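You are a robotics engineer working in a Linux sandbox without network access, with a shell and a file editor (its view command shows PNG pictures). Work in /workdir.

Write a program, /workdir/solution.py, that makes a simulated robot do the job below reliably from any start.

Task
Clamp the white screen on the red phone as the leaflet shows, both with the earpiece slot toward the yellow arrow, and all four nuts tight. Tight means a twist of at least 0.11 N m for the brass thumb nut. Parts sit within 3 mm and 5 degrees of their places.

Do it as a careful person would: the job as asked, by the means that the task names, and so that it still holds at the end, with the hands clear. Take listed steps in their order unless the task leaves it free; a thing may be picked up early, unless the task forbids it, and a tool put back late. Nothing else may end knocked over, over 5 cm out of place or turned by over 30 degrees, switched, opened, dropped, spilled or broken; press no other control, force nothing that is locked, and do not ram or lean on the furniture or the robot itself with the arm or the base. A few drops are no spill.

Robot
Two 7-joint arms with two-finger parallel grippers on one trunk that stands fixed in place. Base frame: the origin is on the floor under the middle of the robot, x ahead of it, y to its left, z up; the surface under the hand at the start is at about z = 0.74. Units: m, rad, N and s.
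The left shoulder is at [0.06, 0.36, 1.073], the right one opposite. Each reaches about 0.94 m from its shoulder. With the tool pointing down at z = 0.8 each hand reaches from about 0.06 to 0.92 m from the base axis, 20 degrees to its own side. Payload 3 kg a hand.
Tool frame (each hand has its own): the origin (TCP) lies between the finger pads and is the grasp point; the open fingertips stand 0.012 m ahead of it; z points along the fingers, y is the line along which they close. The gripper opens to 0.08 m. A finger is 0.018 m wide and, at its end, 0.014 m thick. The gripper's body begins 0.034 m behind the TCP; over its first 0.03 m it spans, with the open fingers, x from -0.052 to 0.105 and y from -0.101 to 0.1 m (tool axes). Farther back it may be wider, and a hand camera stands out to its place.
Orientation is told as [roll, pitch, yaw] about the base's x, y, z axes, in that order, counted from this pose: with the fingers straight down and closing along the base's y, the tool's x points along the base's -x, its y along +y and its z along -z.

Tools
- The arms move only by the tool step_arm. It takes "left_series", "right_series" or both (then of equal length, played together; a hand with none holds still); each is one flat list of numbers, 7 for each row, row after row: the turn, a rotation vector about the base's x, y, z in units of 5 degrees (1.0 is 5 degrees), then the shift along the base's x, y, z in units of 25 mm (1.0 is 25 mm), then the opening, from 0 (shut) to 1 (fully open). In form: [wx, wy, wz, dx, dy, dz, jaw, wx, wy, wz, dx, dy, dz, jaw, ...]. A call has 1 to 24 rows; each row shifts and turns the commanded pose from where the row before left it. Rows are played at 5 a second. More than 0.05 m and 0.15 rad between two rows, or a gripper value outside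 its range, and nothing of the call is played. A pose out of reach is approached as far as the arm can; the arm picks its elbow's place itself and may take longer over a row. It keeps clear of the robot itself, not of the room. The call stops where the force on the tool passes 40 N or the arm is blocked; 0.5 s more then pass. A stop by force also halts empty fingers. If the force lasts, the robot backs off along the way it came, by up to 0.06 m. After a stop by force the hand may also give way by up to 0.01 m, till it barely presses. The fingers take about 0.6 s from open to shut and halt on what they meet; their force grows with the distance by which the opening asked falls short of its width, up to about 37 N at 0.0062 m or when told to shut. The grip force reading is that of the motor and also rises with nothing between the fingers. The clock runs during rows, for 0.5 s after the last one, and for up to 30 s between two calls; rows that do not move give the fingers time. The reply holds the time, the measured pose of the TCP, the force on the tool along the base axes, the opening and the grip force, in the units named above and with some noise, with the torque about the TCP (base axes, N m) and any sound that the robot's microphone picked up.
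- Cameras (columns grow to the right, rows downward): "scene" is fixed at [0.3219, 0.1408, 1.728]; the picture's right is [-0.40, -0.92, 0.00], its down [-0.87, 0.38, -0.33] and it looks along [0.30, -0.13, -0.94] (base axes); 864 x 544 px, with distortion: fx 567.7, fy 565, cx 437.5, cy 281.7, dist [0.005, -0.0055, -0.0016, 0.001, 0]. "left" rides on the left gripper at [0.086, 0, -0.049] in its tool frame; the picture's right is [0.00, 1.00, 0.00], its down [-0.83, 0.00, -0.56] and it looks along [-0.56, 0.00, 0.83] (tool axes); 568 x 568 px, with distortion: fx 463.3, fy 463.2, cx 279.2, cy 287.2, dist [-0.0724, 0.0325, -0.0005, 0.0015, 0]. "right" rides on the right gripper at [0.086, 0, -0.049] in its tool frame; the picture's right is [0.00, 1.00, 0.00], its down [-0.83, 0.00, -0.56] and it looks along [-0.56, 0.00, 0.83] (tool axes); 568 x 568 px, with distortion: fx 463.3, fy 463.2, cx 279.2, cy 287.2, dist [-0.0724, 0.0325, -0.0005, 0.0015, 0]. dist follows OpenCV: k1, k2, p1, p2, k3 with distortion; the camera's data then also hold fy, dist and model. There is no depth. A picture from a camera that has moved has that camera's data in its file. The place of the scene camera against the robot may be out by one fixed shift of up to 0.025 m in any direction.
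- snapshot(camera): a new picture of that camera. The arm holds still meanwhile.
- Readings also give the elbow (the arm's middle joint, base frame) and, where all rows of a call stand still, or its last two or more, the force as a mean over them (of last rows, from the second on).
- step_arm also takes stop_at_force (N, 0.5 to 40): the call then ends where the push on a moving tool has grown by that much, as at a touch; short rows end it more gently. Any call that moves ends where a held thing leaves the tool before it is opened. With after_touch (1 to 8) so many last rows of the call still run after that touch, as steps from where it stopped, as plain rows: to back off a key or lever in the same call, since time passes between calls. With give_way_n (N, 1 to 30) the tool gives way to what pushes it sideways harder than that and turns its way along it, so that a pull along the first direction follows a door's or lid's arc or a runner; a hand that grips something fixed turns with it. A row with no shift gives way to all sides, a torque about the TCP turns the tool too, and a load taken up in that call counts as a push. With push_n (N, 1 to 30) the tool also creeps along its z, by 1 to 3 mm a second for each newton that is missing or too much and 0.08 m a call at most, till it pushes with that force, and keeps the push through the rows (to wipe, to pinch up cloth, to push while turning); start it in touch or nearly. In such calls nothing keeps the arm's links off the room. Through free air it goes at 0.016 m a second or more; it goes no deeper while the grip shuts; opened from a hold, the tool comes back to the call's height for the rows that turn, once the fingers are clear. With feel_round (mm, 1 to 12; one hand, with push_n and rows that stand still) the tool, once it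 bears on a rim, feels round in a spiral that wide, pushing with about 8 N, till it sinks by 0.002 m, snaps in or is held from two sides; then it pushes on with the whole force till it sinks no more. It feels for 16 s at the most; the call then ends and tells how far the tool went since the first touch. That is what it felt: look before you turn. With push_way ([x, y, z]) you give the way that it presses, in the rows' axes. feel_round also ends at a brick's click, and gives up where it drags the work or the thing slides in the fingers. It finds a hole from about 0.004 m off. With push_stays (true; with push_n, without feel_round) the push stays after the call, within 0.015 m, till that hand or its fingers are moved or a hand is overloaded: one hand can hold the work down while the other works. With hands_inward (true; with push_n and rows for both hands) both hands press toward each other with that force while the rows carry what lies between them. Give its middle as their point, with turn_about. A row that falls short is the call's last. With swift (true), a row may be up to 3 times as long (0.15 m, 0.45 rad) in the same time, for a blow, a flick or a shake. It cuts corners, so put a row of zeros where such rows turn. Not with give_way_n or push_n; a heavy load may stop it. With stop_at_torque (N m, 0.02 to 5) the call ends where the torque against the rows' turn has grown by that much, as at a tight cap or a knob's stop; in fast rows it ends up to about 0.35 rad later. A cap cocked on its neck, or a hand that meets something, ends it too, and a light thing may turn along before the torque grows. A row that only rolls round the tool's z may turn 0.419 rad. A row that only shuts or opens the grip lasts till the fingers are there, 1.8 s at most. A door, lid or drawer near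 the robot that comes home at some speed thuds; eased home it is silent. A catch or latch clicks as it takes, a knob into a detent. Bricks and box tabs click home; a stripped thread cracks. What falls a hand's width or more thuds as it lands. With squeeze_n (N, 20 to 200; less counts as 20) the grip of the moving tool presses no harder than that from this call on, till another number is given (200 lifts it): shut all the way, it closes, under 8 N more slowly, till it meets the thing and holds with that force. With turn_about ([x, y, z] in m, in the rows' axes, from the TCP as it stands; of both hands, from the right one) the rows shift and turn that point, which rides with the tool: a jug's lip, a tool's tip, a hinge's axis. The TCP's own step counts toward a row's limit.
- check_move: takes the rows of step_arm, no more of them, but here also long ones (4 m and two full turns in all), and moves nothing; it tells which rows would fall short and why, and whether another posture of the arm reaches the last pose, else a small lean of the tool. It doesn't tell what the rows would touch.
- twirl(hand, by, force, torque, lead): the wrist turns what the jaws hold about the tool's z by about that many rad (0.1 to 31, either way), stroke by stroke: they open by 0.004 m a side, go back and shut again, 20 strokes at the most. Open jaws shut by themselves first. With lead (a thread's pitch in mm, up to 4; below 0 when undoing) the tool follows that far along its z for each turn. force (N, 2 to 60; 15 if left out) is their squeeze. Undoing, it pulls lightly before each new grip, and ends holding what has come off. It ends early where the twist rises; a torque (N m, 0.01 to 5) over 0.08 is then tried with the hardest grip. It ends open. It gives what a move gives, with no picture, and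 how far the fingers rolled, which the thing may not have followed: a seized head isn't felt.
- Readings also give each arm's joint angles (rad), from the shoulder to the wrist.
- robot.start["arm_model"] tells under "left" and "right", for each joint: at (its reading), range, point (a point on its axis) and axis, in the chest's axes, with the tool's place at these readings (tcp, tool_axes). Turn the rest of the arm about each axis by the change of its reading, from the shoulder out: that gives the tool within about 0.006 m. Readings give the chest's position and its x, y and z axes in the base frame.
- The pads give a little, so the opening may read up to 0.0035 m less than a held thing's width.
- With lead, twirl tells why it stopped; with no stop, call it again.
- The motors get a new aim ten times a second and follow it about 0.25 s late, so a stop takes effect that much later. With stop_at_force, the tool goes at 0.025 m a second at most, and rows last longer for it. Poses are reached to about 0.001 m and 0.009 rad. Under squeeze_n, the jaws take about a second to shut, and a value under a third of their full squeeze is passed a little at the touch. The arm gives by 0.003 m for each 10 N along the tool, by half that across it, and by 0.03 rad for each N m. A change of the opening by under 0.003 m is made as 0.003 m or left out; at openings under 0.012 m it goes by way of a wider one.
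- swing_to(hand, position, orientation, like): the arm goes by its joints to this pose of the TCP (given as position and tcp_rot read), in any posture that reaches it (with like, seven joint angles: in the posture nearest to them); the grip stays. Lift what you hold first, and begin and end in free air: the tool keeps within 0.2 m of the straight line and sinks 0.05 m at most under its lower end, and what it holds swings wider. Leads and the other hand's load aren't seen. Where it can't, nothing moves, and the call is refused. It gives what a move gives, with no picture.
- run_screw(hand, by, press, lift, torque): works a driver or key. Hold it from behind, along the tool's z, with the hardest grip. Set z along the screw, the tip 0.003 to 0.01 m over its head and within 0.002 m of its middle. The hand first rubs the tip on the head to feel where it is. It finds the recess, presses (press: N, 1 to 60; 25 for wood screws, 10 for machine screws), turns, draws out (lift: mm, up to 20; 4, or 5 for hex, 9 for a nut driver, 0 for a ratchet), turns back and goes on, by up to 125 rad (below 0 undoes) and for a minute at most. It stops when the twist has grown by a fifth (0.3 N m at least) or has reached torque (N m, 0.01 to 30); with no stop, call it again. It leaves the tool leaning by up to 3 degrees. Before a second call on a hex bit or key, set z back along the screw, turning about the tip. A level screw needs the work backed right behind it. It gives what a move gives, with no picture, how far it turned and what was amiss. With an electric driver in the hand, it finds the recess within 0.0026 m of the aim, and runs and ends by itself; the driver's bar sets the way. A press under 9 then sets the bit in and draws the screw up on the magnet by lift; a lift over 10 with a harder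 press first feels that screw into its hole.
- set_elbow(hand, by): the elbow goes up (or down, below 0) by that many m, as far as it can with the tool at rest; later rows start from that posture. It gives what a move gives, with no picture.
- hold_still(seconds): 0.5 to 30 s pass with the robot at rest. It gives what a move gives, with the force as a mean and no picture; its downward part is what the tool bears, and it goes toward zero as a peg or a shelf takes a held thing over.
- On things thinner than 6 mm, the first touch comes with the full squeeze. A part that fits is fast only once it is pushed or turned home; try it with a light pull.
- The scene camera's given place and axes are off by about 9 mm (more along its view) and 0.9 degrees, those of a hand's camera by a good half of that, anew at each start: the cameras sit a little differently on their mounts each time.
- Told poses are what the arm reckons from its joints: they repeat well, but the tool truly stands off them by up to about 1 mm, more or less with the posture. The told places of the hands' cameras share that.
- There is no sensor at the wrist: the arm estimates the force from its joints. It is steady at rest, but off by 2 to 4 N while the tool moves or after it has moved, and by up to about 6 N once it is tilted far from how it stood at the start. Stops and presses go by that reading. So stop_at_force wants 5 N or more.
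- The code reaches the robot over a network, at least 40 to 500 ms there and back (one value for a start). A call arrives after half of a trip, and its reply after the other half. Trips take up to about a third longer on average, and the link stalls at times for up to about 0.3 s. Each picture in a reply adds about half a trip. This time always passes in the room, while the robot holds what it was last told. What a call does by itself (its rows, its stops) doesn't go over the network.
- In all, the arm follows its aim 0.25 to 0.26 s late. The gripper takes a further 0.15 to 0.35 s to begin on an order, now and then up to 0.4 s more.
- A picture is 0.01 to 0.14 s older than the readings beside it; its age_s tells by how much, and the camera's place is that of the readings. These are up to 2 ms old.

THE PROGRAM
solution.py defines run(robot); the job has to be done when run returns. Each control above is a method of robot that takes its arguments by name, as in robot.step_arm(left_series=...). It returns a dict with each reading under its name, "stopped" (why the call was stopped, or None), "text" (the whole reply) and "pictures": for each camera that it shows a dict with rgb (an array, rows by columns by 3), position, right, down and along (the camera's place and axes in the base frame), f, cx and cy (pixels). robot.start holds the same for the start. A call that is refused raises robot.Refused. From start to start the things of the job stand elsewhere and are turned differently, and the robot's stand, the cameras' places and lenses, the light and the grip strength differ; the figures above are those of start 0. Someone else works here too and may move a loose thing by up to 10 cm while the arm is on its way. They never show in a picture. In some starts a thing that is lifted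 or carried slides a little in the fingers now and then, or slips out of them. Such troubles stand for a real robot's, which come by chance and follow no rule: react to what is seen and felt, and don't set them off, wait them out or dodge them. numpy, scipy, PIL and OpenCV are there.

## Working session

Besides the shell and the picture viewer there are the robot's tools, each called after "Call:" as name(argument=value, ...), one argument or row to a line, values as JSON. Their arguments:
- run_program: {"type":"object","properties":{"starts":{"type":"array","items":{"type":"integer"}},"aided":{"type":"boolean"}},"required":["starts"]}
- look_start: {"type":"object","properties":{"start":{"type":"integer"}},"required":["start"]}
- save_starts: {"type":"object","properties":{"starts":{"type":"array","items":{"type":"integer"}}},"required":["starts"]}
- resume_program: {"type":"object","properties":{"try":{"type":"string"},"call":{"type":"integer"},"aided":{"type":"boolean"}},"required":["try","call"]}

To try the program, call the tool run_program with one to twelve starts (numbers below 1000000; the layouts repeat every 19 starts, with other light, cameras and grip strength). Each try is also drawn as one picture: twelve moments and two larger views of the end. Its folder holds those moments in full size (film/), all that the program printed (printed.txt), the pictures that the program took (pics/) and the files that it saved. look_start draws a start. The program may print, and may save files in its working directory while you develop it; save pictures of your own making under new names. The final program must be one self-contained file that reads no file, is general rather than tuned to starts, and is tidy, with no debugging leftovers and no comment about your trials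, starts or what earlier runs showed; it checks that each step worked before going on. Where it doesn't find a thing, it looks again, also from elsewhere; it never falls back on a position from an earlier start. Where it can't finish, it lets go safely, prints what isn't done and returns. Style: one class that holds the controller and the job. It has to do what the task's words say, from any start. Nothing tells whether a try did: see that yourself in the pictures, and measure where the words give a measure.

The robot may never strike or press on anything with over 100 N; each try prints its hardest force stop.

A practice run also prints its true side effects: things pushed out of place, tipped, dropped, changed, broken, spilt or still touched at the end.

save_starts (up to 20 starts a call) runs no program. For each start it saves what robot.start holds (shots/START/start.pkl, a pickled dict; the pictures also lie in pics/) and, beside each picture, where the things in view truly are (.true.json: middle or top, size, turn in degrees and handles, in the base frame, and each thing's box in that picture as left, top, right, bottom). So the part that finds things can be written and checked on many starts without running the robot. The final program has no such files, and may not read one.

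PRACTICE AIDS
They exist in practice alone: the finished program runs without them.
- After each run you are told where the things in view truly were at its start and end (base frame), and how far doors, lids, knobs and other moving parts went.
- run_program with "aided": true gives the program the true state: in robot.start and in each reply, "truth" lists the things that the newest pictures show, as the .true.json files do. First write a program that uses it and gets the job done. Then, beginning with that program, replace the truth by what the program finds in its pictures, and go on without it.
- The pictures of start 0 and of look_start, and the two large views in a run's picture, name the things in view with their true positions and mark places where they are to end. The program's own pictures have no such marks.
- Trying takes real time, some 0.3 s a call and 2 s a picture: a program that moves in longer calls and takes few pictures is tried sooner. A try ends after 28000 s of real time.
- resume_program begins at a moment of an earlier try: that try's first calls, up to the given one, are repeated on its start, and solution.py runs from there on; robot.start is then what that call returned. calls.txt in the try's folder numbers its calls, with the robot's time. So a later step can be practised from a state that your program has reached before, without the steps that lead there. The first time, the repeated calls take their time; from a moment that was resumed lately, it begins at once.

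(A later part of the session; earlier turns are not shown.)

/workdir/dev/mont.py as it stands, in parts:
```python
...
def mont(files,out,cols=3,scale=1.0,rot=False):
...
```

```bash
cd /workdir; cat dev/fit0.py; cat dev/mont.py; ls shots/0 shots/0/pics; python3 -c "
import json;d=json.load(open('shots/0/pics/000_scene.true.json'));print(json.dumps(d)[:6000])"
```

```text
import pickle,cv2,numpy as np
from scipy.spatial.transform import Rotation as Rot
from scipy.optimize import least_squares
np.set_printoptions(precision=4,suppress=True,linewidth=150)
def cam(p,c):
    R=np.array([p['right'],p['down'],p['along']]).T; u,_,v=np.linalg.svd(R); R=u@v
    return R@Rot.from_rotvec(c[:3]).as_matrix(), np.array(p['position'])+R@c[3:6]
def proj(p,c,P):
    R,t=cam(p,c); q=(P-t)@R; x=q[:,0]/q[:,2]; y=q[:,1]/q[:,2]
    k1,k2,p1,p2,k3=p['dist']; r=x*x+y*y; g=1+k1*r+k2*r*r
    return np.stack([p['f']*(x*g+2*p1*x*y+p2*(r+2*x*x))+p['cx'],p['fy']*(y*g+p1*(r+2*y*y)+2*p2*x*y)+p['cy']],1)
def poly(V,n):
    V=np.array(V,float); P=[];T=[]
    for a,b in zip(V,np.roll(V,-1,0)):
        for s in (np.arange(n)+1)/(n+1): P.append(a+(b-a)*s); T.append((b-a)/np.linalg.norm(b-a))
    return np.array(P),np.array(T)
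def circ(c,r,n):
    a=np.arange(n)*2*np.pi/n
    return np.array(c)+r*np.stack([np.cos(a),np.sin(a),0*a],1),np.stack([-np.sin(a),np.cos(a),0*a],1)
def search(img,uv,n,rng):
    s=np.arange(-rng-1,rng+1.01,.5); t=np.stack([-n[:,1],n[:,0]],1); pr=0
    for o in(-1,0,1):
        g=(uv+o*t)[:,None]+s[None,:,None]*n[:,None]
        pr=pr+cv2.remap(img,g[...,0].astype('f4'),g[...,1].astype('f4'),cv2.INTER_LINEAR,borderMode=cv2.BORDER_REPLICATE)/3
    d=np.linalg.norm(pr[:,2:]-pr[:,:-2],axis=2); s=s[1:-1]
    pk=(d[:,1:-1]>=d[:,:-2])&(d[:,1:-1]>d[:,2:])
    k=np.argmax(d[:,1:-1]*pk*np.exp(-.5*(s[1:-1]/rng/.8)**2),1)+1; i=np.arange(len(k))
    a,b,c=d[i,k-1],d[i,k],d[i,k+1]
    return s[k]+.25*np.clip((a-c)/(a-2*b+c-1e-9),-1,1), b*pk[i,k-1]
def ortho(p,c,ctr,z,half,res):
    xs=np.arange(-half[0],half[0],res); ys=np.arange(-half[1],half[1],res)
    X,Y=np.meshgrid(xs,ys); P=np.stack([ctr[0]-Y.ravel(),ctr[1]-X.ravel(),np.full(X.size,z)],1)
    uv=proj(p,c,P).reshape(*X.shape,2).astype('f4')
    return cv2.remap(p['rgb'],uv[...,0],uv[...,1],cv2.INTER_CUBIC)[:,:,::-1].copy()
names=dict(zt=.012,hl=.09,hw=.056,ax0=.074,ax1=.087,aw=.014,sx=.036,sy=.042,zs=.040,rs=.006,ztip=.062,rt=.0022)
def model(m):
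    out=[]
    out.append(poly([[m['hl'],m['hw'],m['zt']],[-m['hl'],m['hw'],m['zt']],[-m['hl'],-m['hw'],m['zt']],[m['hl'],-m['hw'],m['zt']]],14))
    out.append(poly([[m['ax0'],m['aw'],m['zt']],[m['ax0'],-m['aw'],m['zt']],[m['ax1'],0,m['zt']]],8))
    for a in(1,-1):
        for b in(1,-1): out.append(circ([a*m['sx'],b*m['sy'],m['zs']],m['rs'],16))
    for a in(1,-1):
        for b in(1,-1): out.append(circ([a*m['sx'],b*m['sy'],m['ztip']],m['rt'],10))
    return np.vstack([o[0] for o in out]),np.vstack([o[1] for o in out]),np.concatenate([[i]*len(o[0]) for i,o in enumerate(out)])
if __name__=='__main__':
    S=pickle.load(open('runs/003_start0/shots.pkl','rb'))[:10]
    keys=list(names)
    def unpack(x):
        m=dict(zip(keys,x[10:])); P,T,g=model(m); R=Rot.from_euler('z',x[9]).as_matrix()
        return P@R.T+x[6:9],T@R.T,g
    x=np.r_[np.zeros(6),.669,0,.746,-np.pi/2,list(names.values())]; x0=x.copy()
    imgs=[cv2.GaussianBlur(s['pic']['rgb'].astype('f4'),(0,0),.8) for s in S]
    for it,rng in enumerate([30,25,20,14,10,7,5,4,4,3,3,2,2]):
        P,T,g=unpack(x); obs=[]
        for s,im in zip(S,imgs):
            uv=proj(s['pic'],x[:6],P); t=proj(s['pic'],x[:6],P+T*1e-4)-uv; t/=np.linalg.norm(t,axis=1)[:,None]; n=np.stack([t[:,1],-t[:,0]],1)
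            o,w=search(im,uv,n,rng); ok=(uv.min(1)>3)&(uv.max(1)<564)&(w>6)&~((uv[:,1]>415)&(abs(uv[:,0]-300)>170))&((g<2)|((g<6)&(it>4))|(it>7))
            obs.append((ok,uv+o[:,None]*n,n))
        sig=np.r_[[.02]*3,[.01]*3,.003,.003,1e-5,.01,[1e-6 if it<4 else .003]*len(keys)]; sig[11:13]=1e-6; sig[10]=.003
        def res(x):
            P,T,g=unpack(x)
            return np.concatenate([((proj(s['pic'],x[:6],P)-q)*n).sum(1)[ok] for s,(ok,q,n) in zip(S,obs)])
        r=least_squares(lambda x:np.r_[res(x),(x-x0)/sig*.3],x,loss='cauchy',f_scale=max(rng/5,.5),x_scale=1e-3); x=r.x
        print(rng,np.median(abs(res(x))),x[:10],dict(zip(keys,np.round(x[10:]*1000,2).tolist())))
    np.save('dev/cal0.npy',x)
    import sys; sys.path.insert(0,'dev'); from mont import mont
    ims=[]
    for s in S[2:8]:
        im=s['pic']['rgb'][:,:,::-1].copy()
        for u in proj(s['pic'],x[:6],unpack(x)[0]): cv2.circle(im,tuple(np.round(u).astype(int)),1,(0,0,255),-1)
        ims.append(im)
    mont(ims,'dev/a.png')
import sys,cv2,numpy as np,os
def mont(files,out,cols=3,scale=1.0,rot=False):
    ims=[]
    for f in files:
        im=cv2.imread(f) if isinstance(f,str) else f.copy()
        if rot: im=im[::-1,::-1].copy()
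        if scale!=1: im=cv2.resize(im,None,fx=scale,fy=scale,interpolation=cv2.INTER_CUBIC if scale>1 else cv2.INTER_AREA)
        if isinstance(f,str): cv2.putText(im,os.path.basename(f)[:-4],(4,16),0,.55,(0,0,255),2)
        ims.append(im)
    h=max(i.shape[0] for i in ims); w=max(i.shape[1] for i in ims)
    rows=(len(ims)+cols-1)//cols
    M=np.zeros((rows*h,min(cols,len(ims))*w,3),np.uint8)
    for k,i in enumerate(ims): M[k//cols*h:k//cols*h+i.shape[0],k%cols*w:k%cols*w+i.shape[1]]=i
    cv2.imwrite(out,M)
if __name__=='__main__':
    mont(sys.argv[4:],sys.argv[1],int(sys.argv[2]),float(sys.argv[3]),os.environ.get('ROT'))
shots/0:
pics
start.pkl

shots/0/pics:
000_left.json
000_left.png
000_left.true.json
000_right.json
000_right.png
000_right.true.json
000_scene.json
000_scene.png
000_scene.true.json
{"time_s": 0.0, "things": [{"name": "green rubber pad", "centre": [0.659, 0.205, 0.756], "size": [0.124, 0.058, 0.005], "yaw": -90.0, "tilt": 0, "foot_top_z": [0.754, 0.759], "box": [292, 281, 360, 329]}, {"name": "red phone body", "centre": [0.559, -0.205, 0.758], "size": [0.124, 0.058, 0.008], "yaw": -90.0, "tilt": 0, "foot_top_z": [0.754, 0.762], "box": [519, 246, 593, 298]}, {"name": "white phone screen", "centre": [0.559, 0.205, 0.756], "size": [0.121, 0.055, 0.003], "yaw": -90.0, "tilt": 0, "foot_top_z": [0.754, 0.757], "box": [325, 333, 379, 379]}, {"name": "orange rubber pad", "centre": [0.659, -0.205, 0.756], "size": [0.124, 0.058, 0.005], "yaw": -90.0, "tilt": 0, "foot_top_z": [0.754, 0.759], "box": [495, 212, 568, 251]}, {"name": "aluminium pressure plate", "centre": [0.759, 0.205, 0.758], "size": [0.124, 0.058, 0.008], "yaw": -90.0, "tilt": 0, "foot_top_z": [0.754, 0.762], "box": [265, 233, 341, 286]}, {"name": "black clamp bar", "centre": [0.761, -0.175,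 0.75], "size": [0.016, 0.104, 0.009], "yaw": -90.0, "tilt": 0, "foot_top_z": [0.746, 0.755], "box": [478, 163, 508, 213]}, {"name": "black clamp bar", "centre": [0.753, -0.326, 0.75], "size": [0.016, 0.104, 0.009], "yaw": -38.0, "tilt": 0, "foot_top_z": [0.746, 0.755], "box": [538, 154, 572, 170]}, {"name": "brass thumb nut", "centre": [0.571, 0.083, 0.753], "size": [0.024, 0.024, 0.015], "yaw": 161.0, "tilt": 0, "foot_top_z": [0.746, 0.761], "box": [398, 320, 413, 334]}, {"name": "brass thumb nut", "centre": [0.568, 0.01, 0.753], "size": [0.024, 0.024, 0.015], "yaw": -2.0, "tilt": 0, "foot_top_z": [0.746, 0.761], "box": [438, 306, 451, 320]}, {"name": "brass thumb nut", "centre": [0.522, -0.012, 0.753], "size": [0.024, 0.024, 0.015], "yaw": 63.0, "tilt": 0, "foot_top_z": [0.746, 0.761], "box": [459, 324, 473, 339]}, {"name": "brass thumb nut", "centre": [0.763, -0.123, 0.753], "size": [0.024, 0.024, 0.015], "yaw": -165.0, "tilt": 0, "foot_top_z": [0.746, 0.761], "box": [462, 188, 474, 202]}, {"name": "blue screen clamp", "centre": [0.669, 0.0, 0.777], "size": [0.18, 0.112, 0.062], "yaw": -90.0, "tilt": 0, "foot_top_z": [0.746, 0.808], "box": [370, 218, 484, 307]}, {"name": "grey work board", "centre": [0.759, 0.0, 0.747], "size": [0.68, 0.52, 0.014], "yaw": -90.0, "tilt": 0, "foot_top_z": [0.74, 0.754], "box": [194, 60, 633, 400]}, {"name": "leaflet", "centre": [0.918, 0.0, 0.879], "size": [0.42, 0.193, 0.265], "yaw": -90.0, "tilt": 0, "foot_top_z": [0.746, 1.011], "box": [217, -1, 496, 232]}]}
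```

View /workdir/start0/pics/000_scene.png

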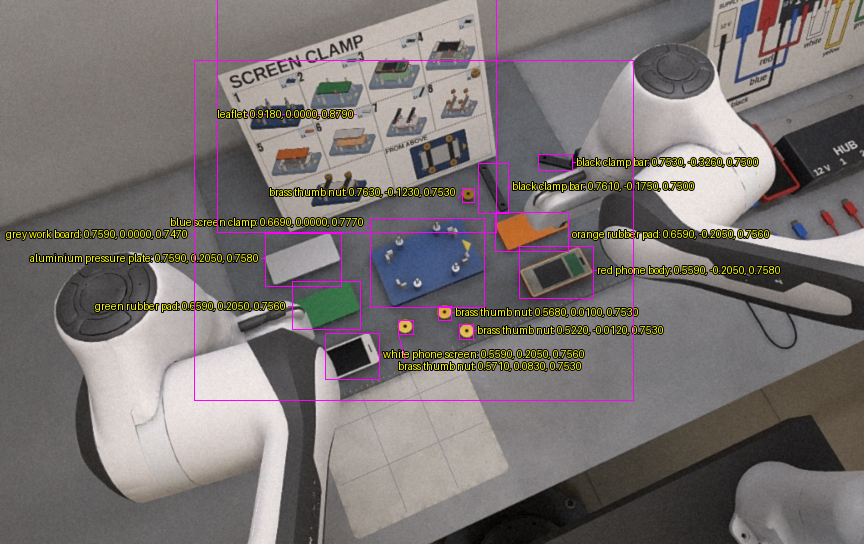

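```bash
cd /workdir; python3 - <<'E'
import json,numpy as np
for s in range(19):
    T={}
    L=[]
    for c in ('scene','left','right'):
        try: d=json.load(open(f'shots/{s}/pics/000_{c}.true.json'))
        except: continue
        for t in d['things']:
            k=(t['name'],tuple(t['centre']))
            T[k]=t
    cl=[t for t in T.values() if t['name']=='blue screen clamp'][0]['centre']
    print(s,'clamp',cl[:2])
    for t in T.values():
        if 'bar' in t['name'] or 'nut' in t['name']:
            c=t['centre']; print('    ',t['name'][-3:],c,'X,Y=%.3f %.3f'%(-(c[1]-cl[1]),c[0]-cl[0]),t['yaw'],t['tilt'], t['foot_top_z'])
    print('   others',set(t['name'] for t in T.values())-{'black clamp bar','brass thumb nut','green rubber pad','red phone body','white phone screen','orange rubber pad','aluminium pressure plate','blue screen clamp','grey work board','leaflet'})
E
```

```text
0 clamp [0.669, 0.0]
     bar [0.761, -0.175, 0.75] X,Y=0.175 0.092 -90.0 0 [0.746, 0.755]
     bar [0.753, -0.326, 0.75] X,Y=0.326 0.084 -38.0 0 [0.746, 0.755]
     nut [0.571, 0.083, 0.753] X,Y=-0.083 -0.098 161.0 0 [0.746, 0.761]
     nut [0.568, 0.01, 0.753] X,Y=-0.010 -0.101 -2.0 0 [0.746, 0.761]
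     nut [0.522, -0.012, 0.753] X,Y=0.012 -0.147 63.0 0 [0.746, 0.761]
     nut [0.763, -0.123, 0.753] X,Y=0.123 0.094 -165.0 0 [0.746, 0.761]
   others set()Traceback (most recent call last):
  File "<stdin>", line 11, in <module>
IndexError: list index out of range
```

```bash
cd /workdir; python3 - <<'E'
import json,numpy as np,glob
CL={**{k:(.669,0) for k in (0,4,7,10,11)},**{k:(.669,.05) for k in (2,6,9,13,14,15,16,17)},3:(.669,.1),8:(.669,-.05),12:(.669,-.05),5:(.719,0),1:(.769,.15),18:(.769,.1)}
for s in range(19):
    T={}
    for ss in [x for x in list(range(23))+[37,39,1001,1002] if x%19==s]:
      for c in ('scene','left','right'):
        try: d=json.load(open(f'shots/{ss}/pics/000_{c}.true.json'))
        except: continue
        for t in d['things']:
            k=(t['name'],tuple(t['centre']))
            T[k]=t
    cl=CL[s]
    print(s,'clamp',cl[:2])
    for t in sorted(T.values(),key=lambda t:t['name']):
        if 'bar' in t['name'] or 'nut' in t['name']:
            c=t['centre']; print('    ',t['name'][-3:],c,'X,Y=%.3f %.3f'%(-(c[1]-cl[1]),c[0]-cl[0]),t['yaw'],t['tilt'])
    o=set(t['name'] for t in T.values())-{'black clamp bar','brass thumb nut','green rubber pad','red phone body','white phone screen','orange rubber pad','aluminium pressure plate','blue screen clamp','grey work board','leaflet'}
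    if o: print('   others',o)
E
```

```text
0 clamp (0.669, 0)
     lug [0.458, -0.504, 0.745] X,Y=0.504 -0.211 -90.0 90
     lug [0.458, -0.556, 0.745] X,Y=0.556 -0.211 -90.0 90
     bar [0.761, -0.175, 0.75] X,Y=0.175 0.092 -90.0 0
     bar [0.753, -0.326, 0.75] X,Y=0.326 0.084 -38.0 0
     nut [0.571, 0.083, 0.753] X,Y=-0.083 -0.098 161.0 0
     nut [0.568, 0.01, 0.753] X,Y=-0.010 -0.101 -2.0 0
     nut [0.522, -0.012, 0.753] X,Y=0.012 -0.147 63.0 0
     nut [0.763, -0.123, 0.753] X,Y=0.123 0.094 -165.0 0
   others {'black lead', 'black barrel plug'}
1 clamp (0.769, 0.15)
     bar [0.873, -0.077, 0.75] X,Y=0.227 0.104 175.0 0
     bar [0.818, -0.178, 0.75] X,Y=0.328 0.049 177.0 0
     nut [0.615, 0.105, 0.753] X,Y=0.045 -0.154 0.0 0
     nut [0.863, 0.107, 0.753] X,Y=0.043 0.094 28.0 0
     nut [0.683, 0.232, 0.753] X,Y=-0.082 -0.086 40.0 0
     nut [0.58, -0.004, 0.751] X,Y=0.154 -0.189 95.0 90
   others {'red slim plug', 'red wide plug', 'blue wide plug', 'blue lead', 'red lead'}
2 clamp (0.669, 0.05)
     lug [0.458, -0.454, 0.745] X,Y=0.504 -0.211 -90.0 90
     bar [0.684, -0.274, 0.75] X,Y=0.324 0.015 -90.0 0
     bar [0.489, -0.224, 0.748] X,Y=0.274 -0.180 12.0 13
     nut [0.773, 0.093, 0.753] X,Y=-0.043 0.104 6.0 0
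     nut [0.486, 0.042, 0.75] X,Y=0.008 -0.183 80.0 41
     nut [0.556, 0.087, 0.753] X,Y=-0.037 -0.113 -109.0 0
     nut [0.79, -0.236, 0.754] X,Y=0.286 0.121 -140.0 0
   others {'black lead', 'black barrel plug'}
3 clamp (0.669, 0.1)
     lug [0.458, -0.404, 0.745] X,Y=0.504 -0.211 -90.0 90
     bar [0.761, -0.075, 0.75] X,Y=0.175 0.092 -90.0 0
     bar [0.731, -0.167, 0.75] X,Y=0.267 0.062 -23.0 0
     nut [0.753, 0.105, 0.753] X,Y=-0.005 0.084 96.0 0
     nut [0.571, 0.159, 0.753] X,Y=-0.059 -0.098 -37.0 0
     nut [0.754, 0.054, 0.753] X,Y=0.046 0.085 -70.0 0
     nut [0.492, -0.117, 0.75] X,Y=0.217 -0.177 151.0 41
   others {'black barrel plug'}
4 clamp (0.669, 0)
     bar [0.781, -0.074, 0.75] X,Y=0.074 0.112 168.0 0
     bar [0.811, -0.31, 0.75] X,Y=0.310 0.142 -144.0 0
     nut [0.416, -0.05, 0.747] X,Y=0.050 -0.253 88.0 0
     nut [0.768, 0.045, 0.753] X,Y=-0.045 0.099 -105.0 0
     nut [0.593, 0.118, 0.753] X,Y=-0.118 -0.076 -169.0 0
     nut [0.492, -0.124, 0.75] X,Y=0.124 -0.177 145.0 41
5 clamp (0.719, 0)
     lug [0.508, -0.504, 0.745] X,Y=0.504 -0.211 -90.0 90
     bar [0.898, -0.282, 0.75] X,Y=0.282 0.179 -169.0 0
     bar [0.78, -0.31, 0.75] X,Y=0.310 0.061 -98.0 0
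     nut [0.632, 0.084, 0.753] X,Y=-0.084 -0.087 110.0 0
     nut [0.604, 0.028, 0.753] X,Y=-0.028 -0.115 90.0 0
     nut [0.528, 0.001, 0.747] X,Y=-0.001 -0.191 81.0 0
     nut [0.823, -0.248, 0.753] X,Y=0.248 0.104 95.0 0
   others {'black barrel plug'}
6 clamp (0.669, 0.05)
     bar [0.77, -0.254, 0.75] X,Y=0.304 0.101 -104.0 0
     bar [0.761, -0.185, 0.75] X,Y=0.235 0.092 -90.0 0
     nut [0.5, 0.032, 0.753] X,Y=0.018 -0.169 85.0 0
     nut [0.779, 0.145, 0.753] X,Y=-0.095 0.110 -165.0 0
     nut [0.781, 0.064, 0.753] X,Y=-0.014 0.112 142.0 0
     nut [0.743, -0.074, 0.753] X,Y=0.124 0.074 165.0 0
7 clamp (0.669, 0)
     bar [0.761, -0.175, 0.75] X,Y=0.175 0.092 -90.0 0
     bar [0.814, -0.279, 0.75] X,Y=0.279 0.145 -169.0 0
     nut [0.554, 0.084, 0.753] X,Y=-0.084 -0.115 90.0 0
     nut [0.781, 0.102, 0.753] X,Y=-0.102 0.112 116.0 0
     nut [0.481, -0.049, 0.747] X,Y=0.049 -0.188 -166.0 0
     nut [0.7, -0.297, 0.753] X,Y=0.297 0.031 -51.0 0
8 clamp (0.669, -0.05)
     bar [0.77, -0.14, 0.75] X,Y=0.090 0.101 24.0 0
     bar [0.787, -0.309, 0.75] X,Y=0.259 0.118 117.0 0
     nut [0.68, 0.253, 0.753] X,Y=-0.303 0.011 72.0 0
     nut [0.768, 0.006, 0.753] X,Y=-0.056 0.099 -113.0 0
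     nut [0.468, -0.066, 0.747] X,Y=0.016 -0.201 -115.0 0
     nut [0.765, -0.244, 0.753] X,Y=0.194 0.096 -160.0 0
9 clamp (0.669, 0.05)
     bar [0.761, -0.125, 0.75] X,Y=0.175 0.092 -90.0 0
     bar [0.775, -0.28, 0.75] X,Y=0.330 0.106 -144.0 0
     nut [0.501, 0.045, 0.753] X,Y=0.005 -0.168 49.0 0
     nut [0.761, 0.123, 0.753] X,Y=-0.073 0.092 107.0 0
     nut [0.754, 0.058, 0.753] X,Y=-0.008 0.085 161.0 0
     nut [0.524, -0.008, 0.753] X,Y=0.058 -0.145 -91.0 0
10 clamp (0.669, 0)
     lug [0.458, -0.504, 0.745] X,Y=0.504 -0.211 -90.0 90
     lug [0.458, -0.556, 0.745] X,Y=0.556 -0.211 -90.0 90
     bar [0.761, -0.175, 0.75] X,Y=0.175 0.092 -90.0 0
     bar [0.758, -0.288, 0.75] X,Y=0.288 0.089 -127.0 0
     nut [0.557, 0.023, 0.753] X,Y=-0.023 -0.112 -75.0 0
     nut [0.493, -0.05, 0.75] X,Y=0.050 -0.176 -28.0 45
     nut [0.419, -0.018, 0.747] X,Y=0.018 -0.250 -171.0 0
     nut [0.786, 0.062, 0.753] X,Y=-0.062 0.117 -48.0 0
   others {'black barrel plug'}
11 clamp (0.669, 0)
     bar [0.722, -0.309, 0.75] X,Y=0.309 0.053 86.0 0
     bar [0.748, -0.219, 0.75] X,Y=0.219 0.079 37.0 0
     nut [0.519, -0.041, 0.753] X,Y=0.041 -0.150 -36.0 0
     nut [0.575, 0.085, 0.753] X,Y=-0.085 -0.094 -113.0 0
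     nut [0.77, -0.038, 0.753] X,Y=0.038 0.101 159.0 0
     nut [0.493, -0.26, 0.751] X,Y=0.260 -0.176 -108.0 51
12 clamp (0.669, -0.05)
     bar [0.761, -0.225, 0.75] X,Y=0.175 0.092 -90.0 0
     bar [0.777, -0.331, 0.75] X,Y=0.281 0.108 -113.0 0
     nut [0.569, 0.064, 0.753] X,Y=-0.114 -0.100 5.0 0
     nut [0.758, -0.001, 0.753] X,Y=-0.049 0.089 156.0 0
     nut [0.576, -0.025, 0.753] X,Y=-0.025 -0.093 -111.0 0
     nut [0.579, -0.36, 0.753] X,Y=0.310 -0.090 -129.0 0
13 clamp (0.669, 0.05)
     bar [0.723, -0.116, 0.75] X,Y=0.166 0.054 -177.0 0
     bar [0.489, -0.234, 0.748] X,Y=0.284 -0.180 178.0 90
     nut [0.768, 0.158, 0.753] X,Y=-0.108 0.099 -65.0 0
     nut [0.451, 0.148, 0.747] X,Y=-0.098 -0.218 26.0 0
     nut [0.569, 0.039, 0.753] X,Y=0.011 -0.100 11.0 0
     nut [0.769, -0.236, 0.753] X,Y=0.286 0.100 47.0 0
   others {'black lead', 'blue slim plug'}
14 clamp (0.669, 0.05)
     bar [0.773, -0.223, 0.75] X,Y=0.273 0.104 -163.0 0
     bar [0.488, -0.006, 0.744] X,Y=0.056 -0.181 -3.0 0
     nut [0.554, 0.134, 0.753] X,Y=-0.084 -0.115 90.0 0
     nut [0.562, 0.083, 0.753] X,Y=-0.033 -0.107 72.0 0
     nut [0.78, 0.005, 0.753] X,Y=0.045 0.111 116.0 0
     nut [0.543, -0.012, 0.753] X,Y=0.062 -0.126 -63.0 0
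15 clamp (0.669, 0.05)
     bar [0.784, -0.236, 0.75] X,Y=0.286 0.115 85.0 0
     bar [0.761, -0.185, 0.75] X,Y=0.235 0.092 -90.0 0
     nut [0.762, 0.116, 0.753] X,Y=-0.066 0.093 -9.0 0
     nut [0.554, 0.078, 0.753] X,Y=-0.028 -0.115 90.0 0
     nut [0.51, 0.008, 0.753] X,Y=0.042 -0.159 -105.0 0
     nut [0.554, -0.034, 0.753] X,Y=0.084 -0.115 90.0 0
16 clamp (0.669, 0.05)
     bar [0.761, -0.125, 0.75] X,Y=0.175 0.092 -90.0 0
     bar [0.634, -0.266, 0.75] X,Y=0.316 -0.035 94.0 0
     nut [0.554, 0.134, 0.753] X,Y=-0.084 -0.115 90.0 0
     nut [0.57, 0.073, 0.753] X,Y=-0.023 -0.099 -2.0 0
     nut [0.511, 0.008, 0.753] X,Y=0.042 -0.158 -31.0 0
     nut [0.787, 0.088, 0.753] X,Y=-0.038 0.118 -28.0 0
17 clamp (0.669, 0.05)
     bar [0.737, -0.147, 0.75] X,Y=0.197 0.068 -161.0 0
     bar [0.8, -0.231, 0.75] X,Y=0.281 0.131 18.0 0
     nut [0.552, 0.053, 0.753] X,Y=-0.003 -0.117 -33.0 0
     nut [0.475, 0.05, 0.747] X,Y=-0.000 -0.194 56.0 0
     nut [0.778, 0.038, 0.753] X,Y=0.012 0.109 1.0 0
     nut [0.639, -0.255, 0.753] X,Y=0.305 -0.030 42.0 0
   others {'black lead'}
18 clamp (0.769, 0.1)
     lug [0.558, -0.404, 0.745] X,Y=0.504 -0.211 -90.0 90
     bar [0.867, -0.199, 0.75] X,Y=0.299 0.098 -94.0 0
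     bar [0.862, -0.064, 0.75] X,Y=0.164 0.093 170.0 0
     nut [0.66, 0.139, 0.753] X,Y=-0.039 -0.109 39.0 0
     nut [0.605, 0.049, 0.753] X,Y=0.051 -0.164 -133.0 0
     nut [0.558, 0.101, 0.747] X,Y=-0.001 -0.211 62.0 0
     nut [0.602, -0.161, 0.753] X,Y=0.261 -0.167 111.0 0
   others {'black lead', 'black barrel plug'}
```

```bash
cd /workdir; python3 dev/mont.py dev/m0.png 3 0.75 $(for s in 1 2 3 4 5 8 13 14 18; do echo shots/$s/pics/000_scene.png; done); python3 - <<'E'
import pickle,numpy as np
for s in range(0,23):
    d=pickle.load(open(f'/workdir/shots/{s}/start.pkl','rb'))
    p=d['pictures']['scene']
    print(s,d['left_position'],d['right_position'],np.round(p['position'],2),np.round(p['along'],2),round(p['f']),d['chest position'],d['chest axes'][0])
print(d.keys())
print(d['arm_model'])
E
```

```text
0 [0.5285, 0.3005, 1.0587] [0.5649, -0.1955, 1.0162] [0.32 0.14 1.73] [ 0.3  -0.13 -0.94] 568 [-0.0, 0.0001, 1.0729] [1.0, 0.0004, 0.0]
1 [0.5142, 0.2962, 1.0644] [0.4208, -0.5752, 0.9981] [ 0.26 -0.46  1.72] [ 0.38  0.54 -0.75] 749 [-0.0, -0.0001, 1.073] [1.0, 0.0004, 0.0]
2 [0.5886, 0.2592, 1.0783] [0.6021, -0.1663, 1.0272] [0.42 0.01 1.75] [ 0.1   0.03 -0.99] 533 [-0.0001, -0.0, 1.0729] [1.0, 0.0004, 0.0]
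3 [0.4917, 0.3194, 1.0811] [0.5498, -0.1099, 1.0769] [0.43 0.22 1.71] [ 0.22 -0.18 -0.96] 636 [0.0, -0.0001, 1.0731] [1.0, 0.0, 0.0]
4 [0.4959, 0.2554, 1.0469] [0.5221, -0.1653, 1.0456] [0.41 0.17 1.74] [ 0.33 -0.21 -0.92] 732 [0.0001, -0.0002, 1.0729] [1.0, 0.0004, 0.0]
5 [0.5702, 0.2819, 1.0403] [0.5042, -0.186, 1.0237] [ 0.46 -0.04  1.77] [ 0.17 -0.   -0.99] 728 [-0.0001, 0.0, 1.0731] [1.0, 0.0, 0.0]
6 [0.5144, 0.3322, 0.9902] [0.5051, -0.1573, 1.0824] [0.37 0.11 1.75] [ 0.22 -0.03 -0.97] 656 [-0.0001, 0.0, 1.073] [1.0, 0.0, 0.0]
7 [0.6253, 0.2832, 1.0782] [0.5317, -0.1892, 1.0228] [0.26 0.13 1.7 ] [ 0.37 -0.14 -0.92] 576 [0.0001, -0.0, 1.0731] [1.0, 0.0004, 0.0]
8 [0.5261, 0.1892, 1.0906] [0.537, -0.2269, 1.0646] [ 0.27 -0.01  1.72] [ 0.34 -0.05 -0.94] 666 [-0.0, -0.0, 1.0729] [1.0, 0.0, 0.0]
9 [0.5387, 0.3562, 1.0059] [0.6311, -0.2079, 1.095] [0.36 0.1  1.77] [ 0.22 -0.03 -0.98] 685 [-0.0, -0.0001, 1.0729] [1.0, 0.0004, 0.0]
10 [0.5829, 0.2447, 1.0148] [0.6324, -0.2366, 1.001] [0.22 0.   1.71] [ 0.36 -0.04 -0.93] 691 [0.0002, -0.0, 1.073] [1.0, 0.0004, 0.0]
11 [0.5774, 0.2129, 1.0064] [0.4926, -0.1721, 1.0126] [ 0.29 -0.27  2.03] [ 0.23  0.23 -0.95] 749 [0.0001, -0.0, 1.073] [1.0, 0.0, 0.0]
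12 [0.6486, 0.2469, 1.0937] [0.488, -0.2762, 1.0564] [ 0.43 -0.11  1.76] [ 0.21  0.05 -0.98] 749 [0.0, 0.0001, 1.073] [1.0, 0.0, 0.0]
13 [0.4762, 0.319, 1.0331] [0.4849, -0.1946, 0.9889] [0.35 0.02 1.74] [ 0.17 -0.02 -0.99] 563 [-0.0001, -0.0002, 1.0729] [1.0, 0.0, 0.0]
14 [0.4637, 0.3155, 1.0699] [0.5018, -0.12, 1.0738] [0.4  0.22 1.74] [ 0.21 -0.24 -0.95] 749 [0.0001, -0.0, 1.073] [1.0, 0.0, 0.0]
15 [0.4955, 0.3185, 1.0298] [0.5267, -0.1196, 1.018] [0.35 0.1  1.73] [ 0.25 -0.02 -0.97] 683 [0.0001, -0.0001, 1.0729] [1.0, 0.0004, 0.0]
16 [0.5653, 0.375, 1.0475] [0.6787, -0.1391, 1.0803] [0.42 0.14 1.71] [ 0.11 -0.16 -0.98] 536 [0.0, -0.0, 1.073] [1.0, 0.0, 0.0]
17 [0.5407, 0.2991, 1.0528] [0.5203, -0.2052, 1.0247] [0.38 0.03 1.78] [ 0.19  0.01 -0.98] 580 [0.0, -0.0001, 1.0731] [1.0, 0.0, 0.0]
18 [0.4995, 0.2534, 1.0479] [0.494, -0.1421, 1.082] [0.5  0.21 1.76] [ 0.22 -0.13 -0.97] 709 [0.0, 0.0002, 1.0728] [1.0, 0.0, 0.0]
19 [0.5126, 0.2481, 0.9984] [0.4877, -0.1916, 0.991] [ 0.4  -0.03  1.75] [ 0.17  0.   -0.99] 680 [-0.0001, 0.0, 1.0731] [1.0, 0.0, 0.0]
20 [0.498, 0.3312, 1.0932] [0.4209, -0.5751, 1.0309] [0.36 0.11 1.84] [ 0.37 -0.02 -0.93] 749 [0.0001, 0.0001, 1.073] [1.0, 0.0004, 0.0]
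21 [0.6313, 0.3026, 1.0081] [0.4908, -0.1731, 0.9929] [0.37 0.07 1.74] [ 0.15 -0.1  -0.98] 581 [-0.0, 0.0, 1.0731] [1.0, 0.0, 0.0]
22 [0.4837, 0.2693, 1.0623] [0.6077, -0.1177, 1.0288] [0.43 0.08 1.72] [ 0.18  0.05 -0.98] 688 [-0.0001, 0.0, 1.0733] [1.0, 0.0, 0.0]
dict_keys(['stopped', 'text', 't', 'left_position', 'left_tcp_rot', 'left_ft_force', 'left_moment', 'left_finger_gap', 'left_finger_force', 'left_joint angles', 'left_elbow', 'right_position', 'right_tcp_rot', 'right_ft_force', 'right_moment', 'right_finger_gap', 'right_finger_force', 'right_joint angles', 'right_elbow', 'chest position', 'chest axes', 'pictures', 'arm_model'])
{'left': {'at': [0.07802, -0.3372, 0.12531, 2.45236, 0.05079, 1.02329, 0.17296], 'range': [[-2.86234, 2.86234], [-1.72788, 1.72788], [-2.86234, 2.86234], [0.10472, 3.03687], [-2.86234, 2.86234], [-0.57596, 3.12414], [-3.64774, 2.07694]], 'point': [[0.06, 0.36, 0.0], [0.06, 0.36, 0.0], [-0.0443, 0.3682, 0.2982], [0.0319, 0.3518, 0.3253], [0.3968, 0.2847, 0.1962], [0.3968, 0.2847, 0.1962], [0.4836, 0.2696, 0.0893]], 'axis': [[0.0, 0.0, -1.0], [0.078, 0.997, 0.0], [0.3299, -0.0258, -0.9437], [0.195, 0.9799, 0.0414], [-0.842, 0.1456, 0.5194], [0.1692, 0.9856, -0.0021], [-0.0009, 0.0022, 1.0]], 'slides': [False, False, False, False, False, False, False], 'tcp': [0.4837, 0.2693, -0.0107], 'tool_axes': [[-1.0, -0.003, -0.0009], [-0.003, 1.0, -0.0022], [0.0009, -0.0022, -1.0]]}, 'right': {'at': [0.33702, 0.19111, 0.08395, 1.9347, -0.01885, 1.01613, 0.42918], 'range': [[-2.86234, 2.86234], [-1.72788, 1.72788], [-2.86234, 2.86234], [0.10472, 3.03687], [-2.86234, 2.86234], [-0.57596, 3.12414], [-3.64774, 2.07694]], 'point': [[0.06, -0.36, 0.0], [0.06, -0.36, 0.0], [0.1166, -0.3402, 0.3103], [0.1905, -0.307, 0.2946], [0.5275, -0.1544, 0.1627], [0.5275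, -0.1544, 0.1627], [0.6076, -0.1178, 0.0557]], 'axis': [[0.0, 0.0, 1.0], [-0.3306, 0.9438, 0.0], [0.1792, 0.0628, 0.9818], [-0.4071, 0.9132, 0.0159], [0.7732, 0.3539, -0.5263], [-0.4162, 0.9093, -0.0001], [0.0004, 0.0, -1.0]], 'slides': [False, False, False, False, False, False, False], 'tcp': [0.6076, -0.1178, -0.0443], 'tool_axes': [[-1.0, -0.0001, -0.0004], [-0.0001, 1.0, 0.0], [0.0004, 0.0, -1.0]]}}
```

View /workdir/dev/m0.png

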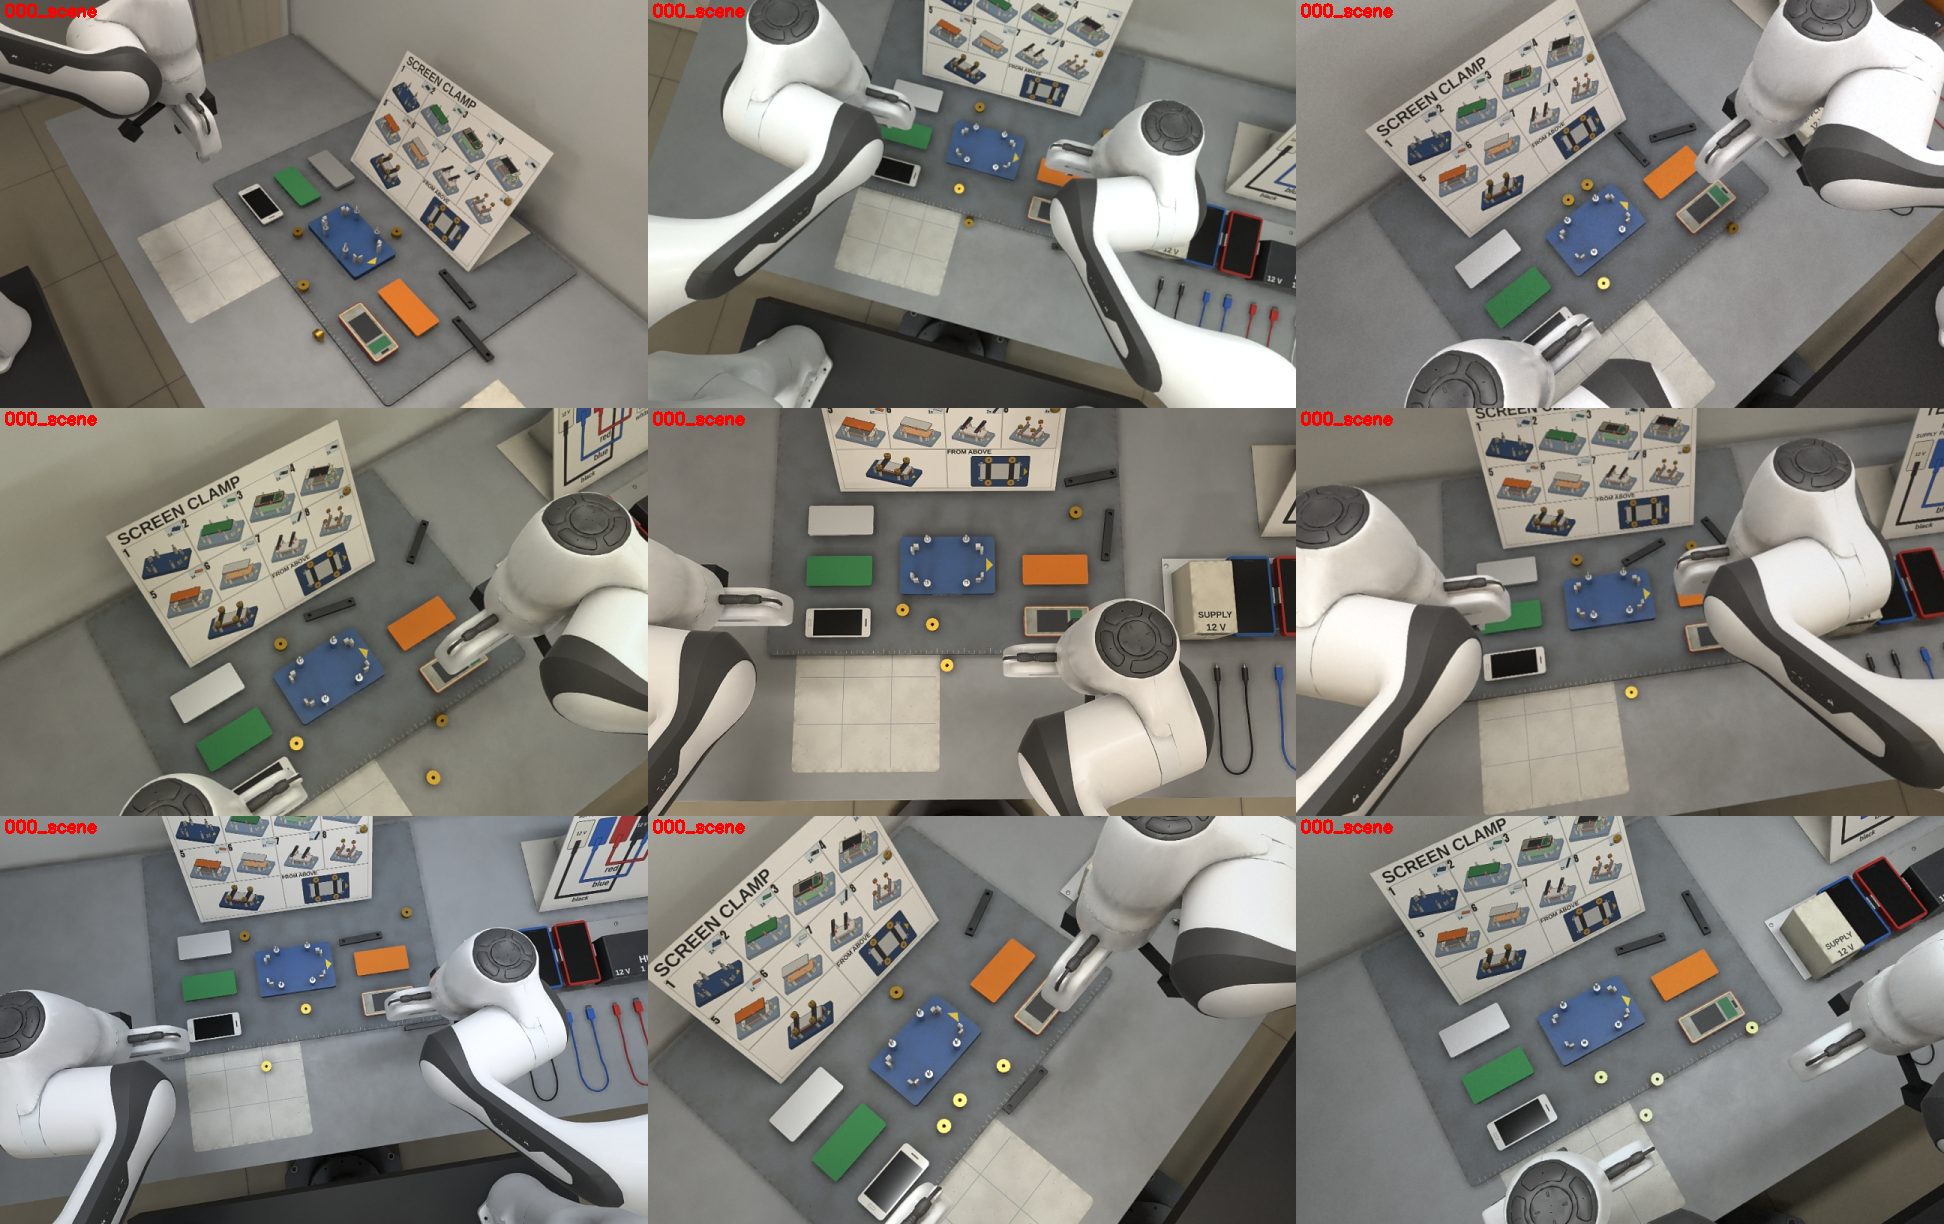

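```bash
cd /workdir; python3 - <<'E'
import pickle,cv2,sys,json,glob
sys.path.insert(0,'dev'); from mont import mont
ims=[]
for r,idx in (('003_start0',[2,10,11]),('005_start1',None),('005_start2',None),('005_start13',None)):
    S=pickle.load(open(f'runs/{r}/shots.pkl','rb')); print(r,len(S))
    for i in (idx or range(min(3,len(S)))):
        if i<len(S): ims.append(S[i]['pic']['rgb'][:,:,::-1].copy())
mont(ims,'dev/m1.png',4,.8)
S=pickle.load(open('runs/006_start0/shots.pkl','rb')); print(len(S),[s['cam'] for s in S])
seen=set()
for f in glob.glob('shots/*/pics/*.true.json'):
    s=int(f.split('/')[1])
    if s%19: continue
    for t in json.load(open(f))['things']:
        if t['name'] not in seen and t['centre'][1]<-.35: seen.add(t['name']); print(t['name'],t['centre'],t['size'],t['yaw'])
E
```

```text
003_start0 16
005_start1 4
005_start2 7
005_start13 4
61 ['left', 'left', 'left', 'left', 'left', 'left', 'left', 'left', 'left', 'right', 'right', 'right', 'right', 'right', 'right', 'right', 'right', 'right', 'left', 'left', 'left', 'left', 'left', 'left', 'left', 'left', 'left', 'right', 'right', 'right', 'right', 'right', 'right', 'right', 'right', 'right', 'left', 'left', 'left', 'left', 'left', 'left', 'left', 'left', 'left', 'right', 'right', 'right', 'right', 'right', 'right', 'right', 'right', 'right', 'right', 'right', 'right', 'right', 'right', 'right', 'right']
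black barrel plug [0.458, -0.504, 0.745] [0.011, 0.011, 0.042] -90.0Traceback (most recent call last):
  File "<stdin>", line 15, in <module>
KeyError: 'size'
```

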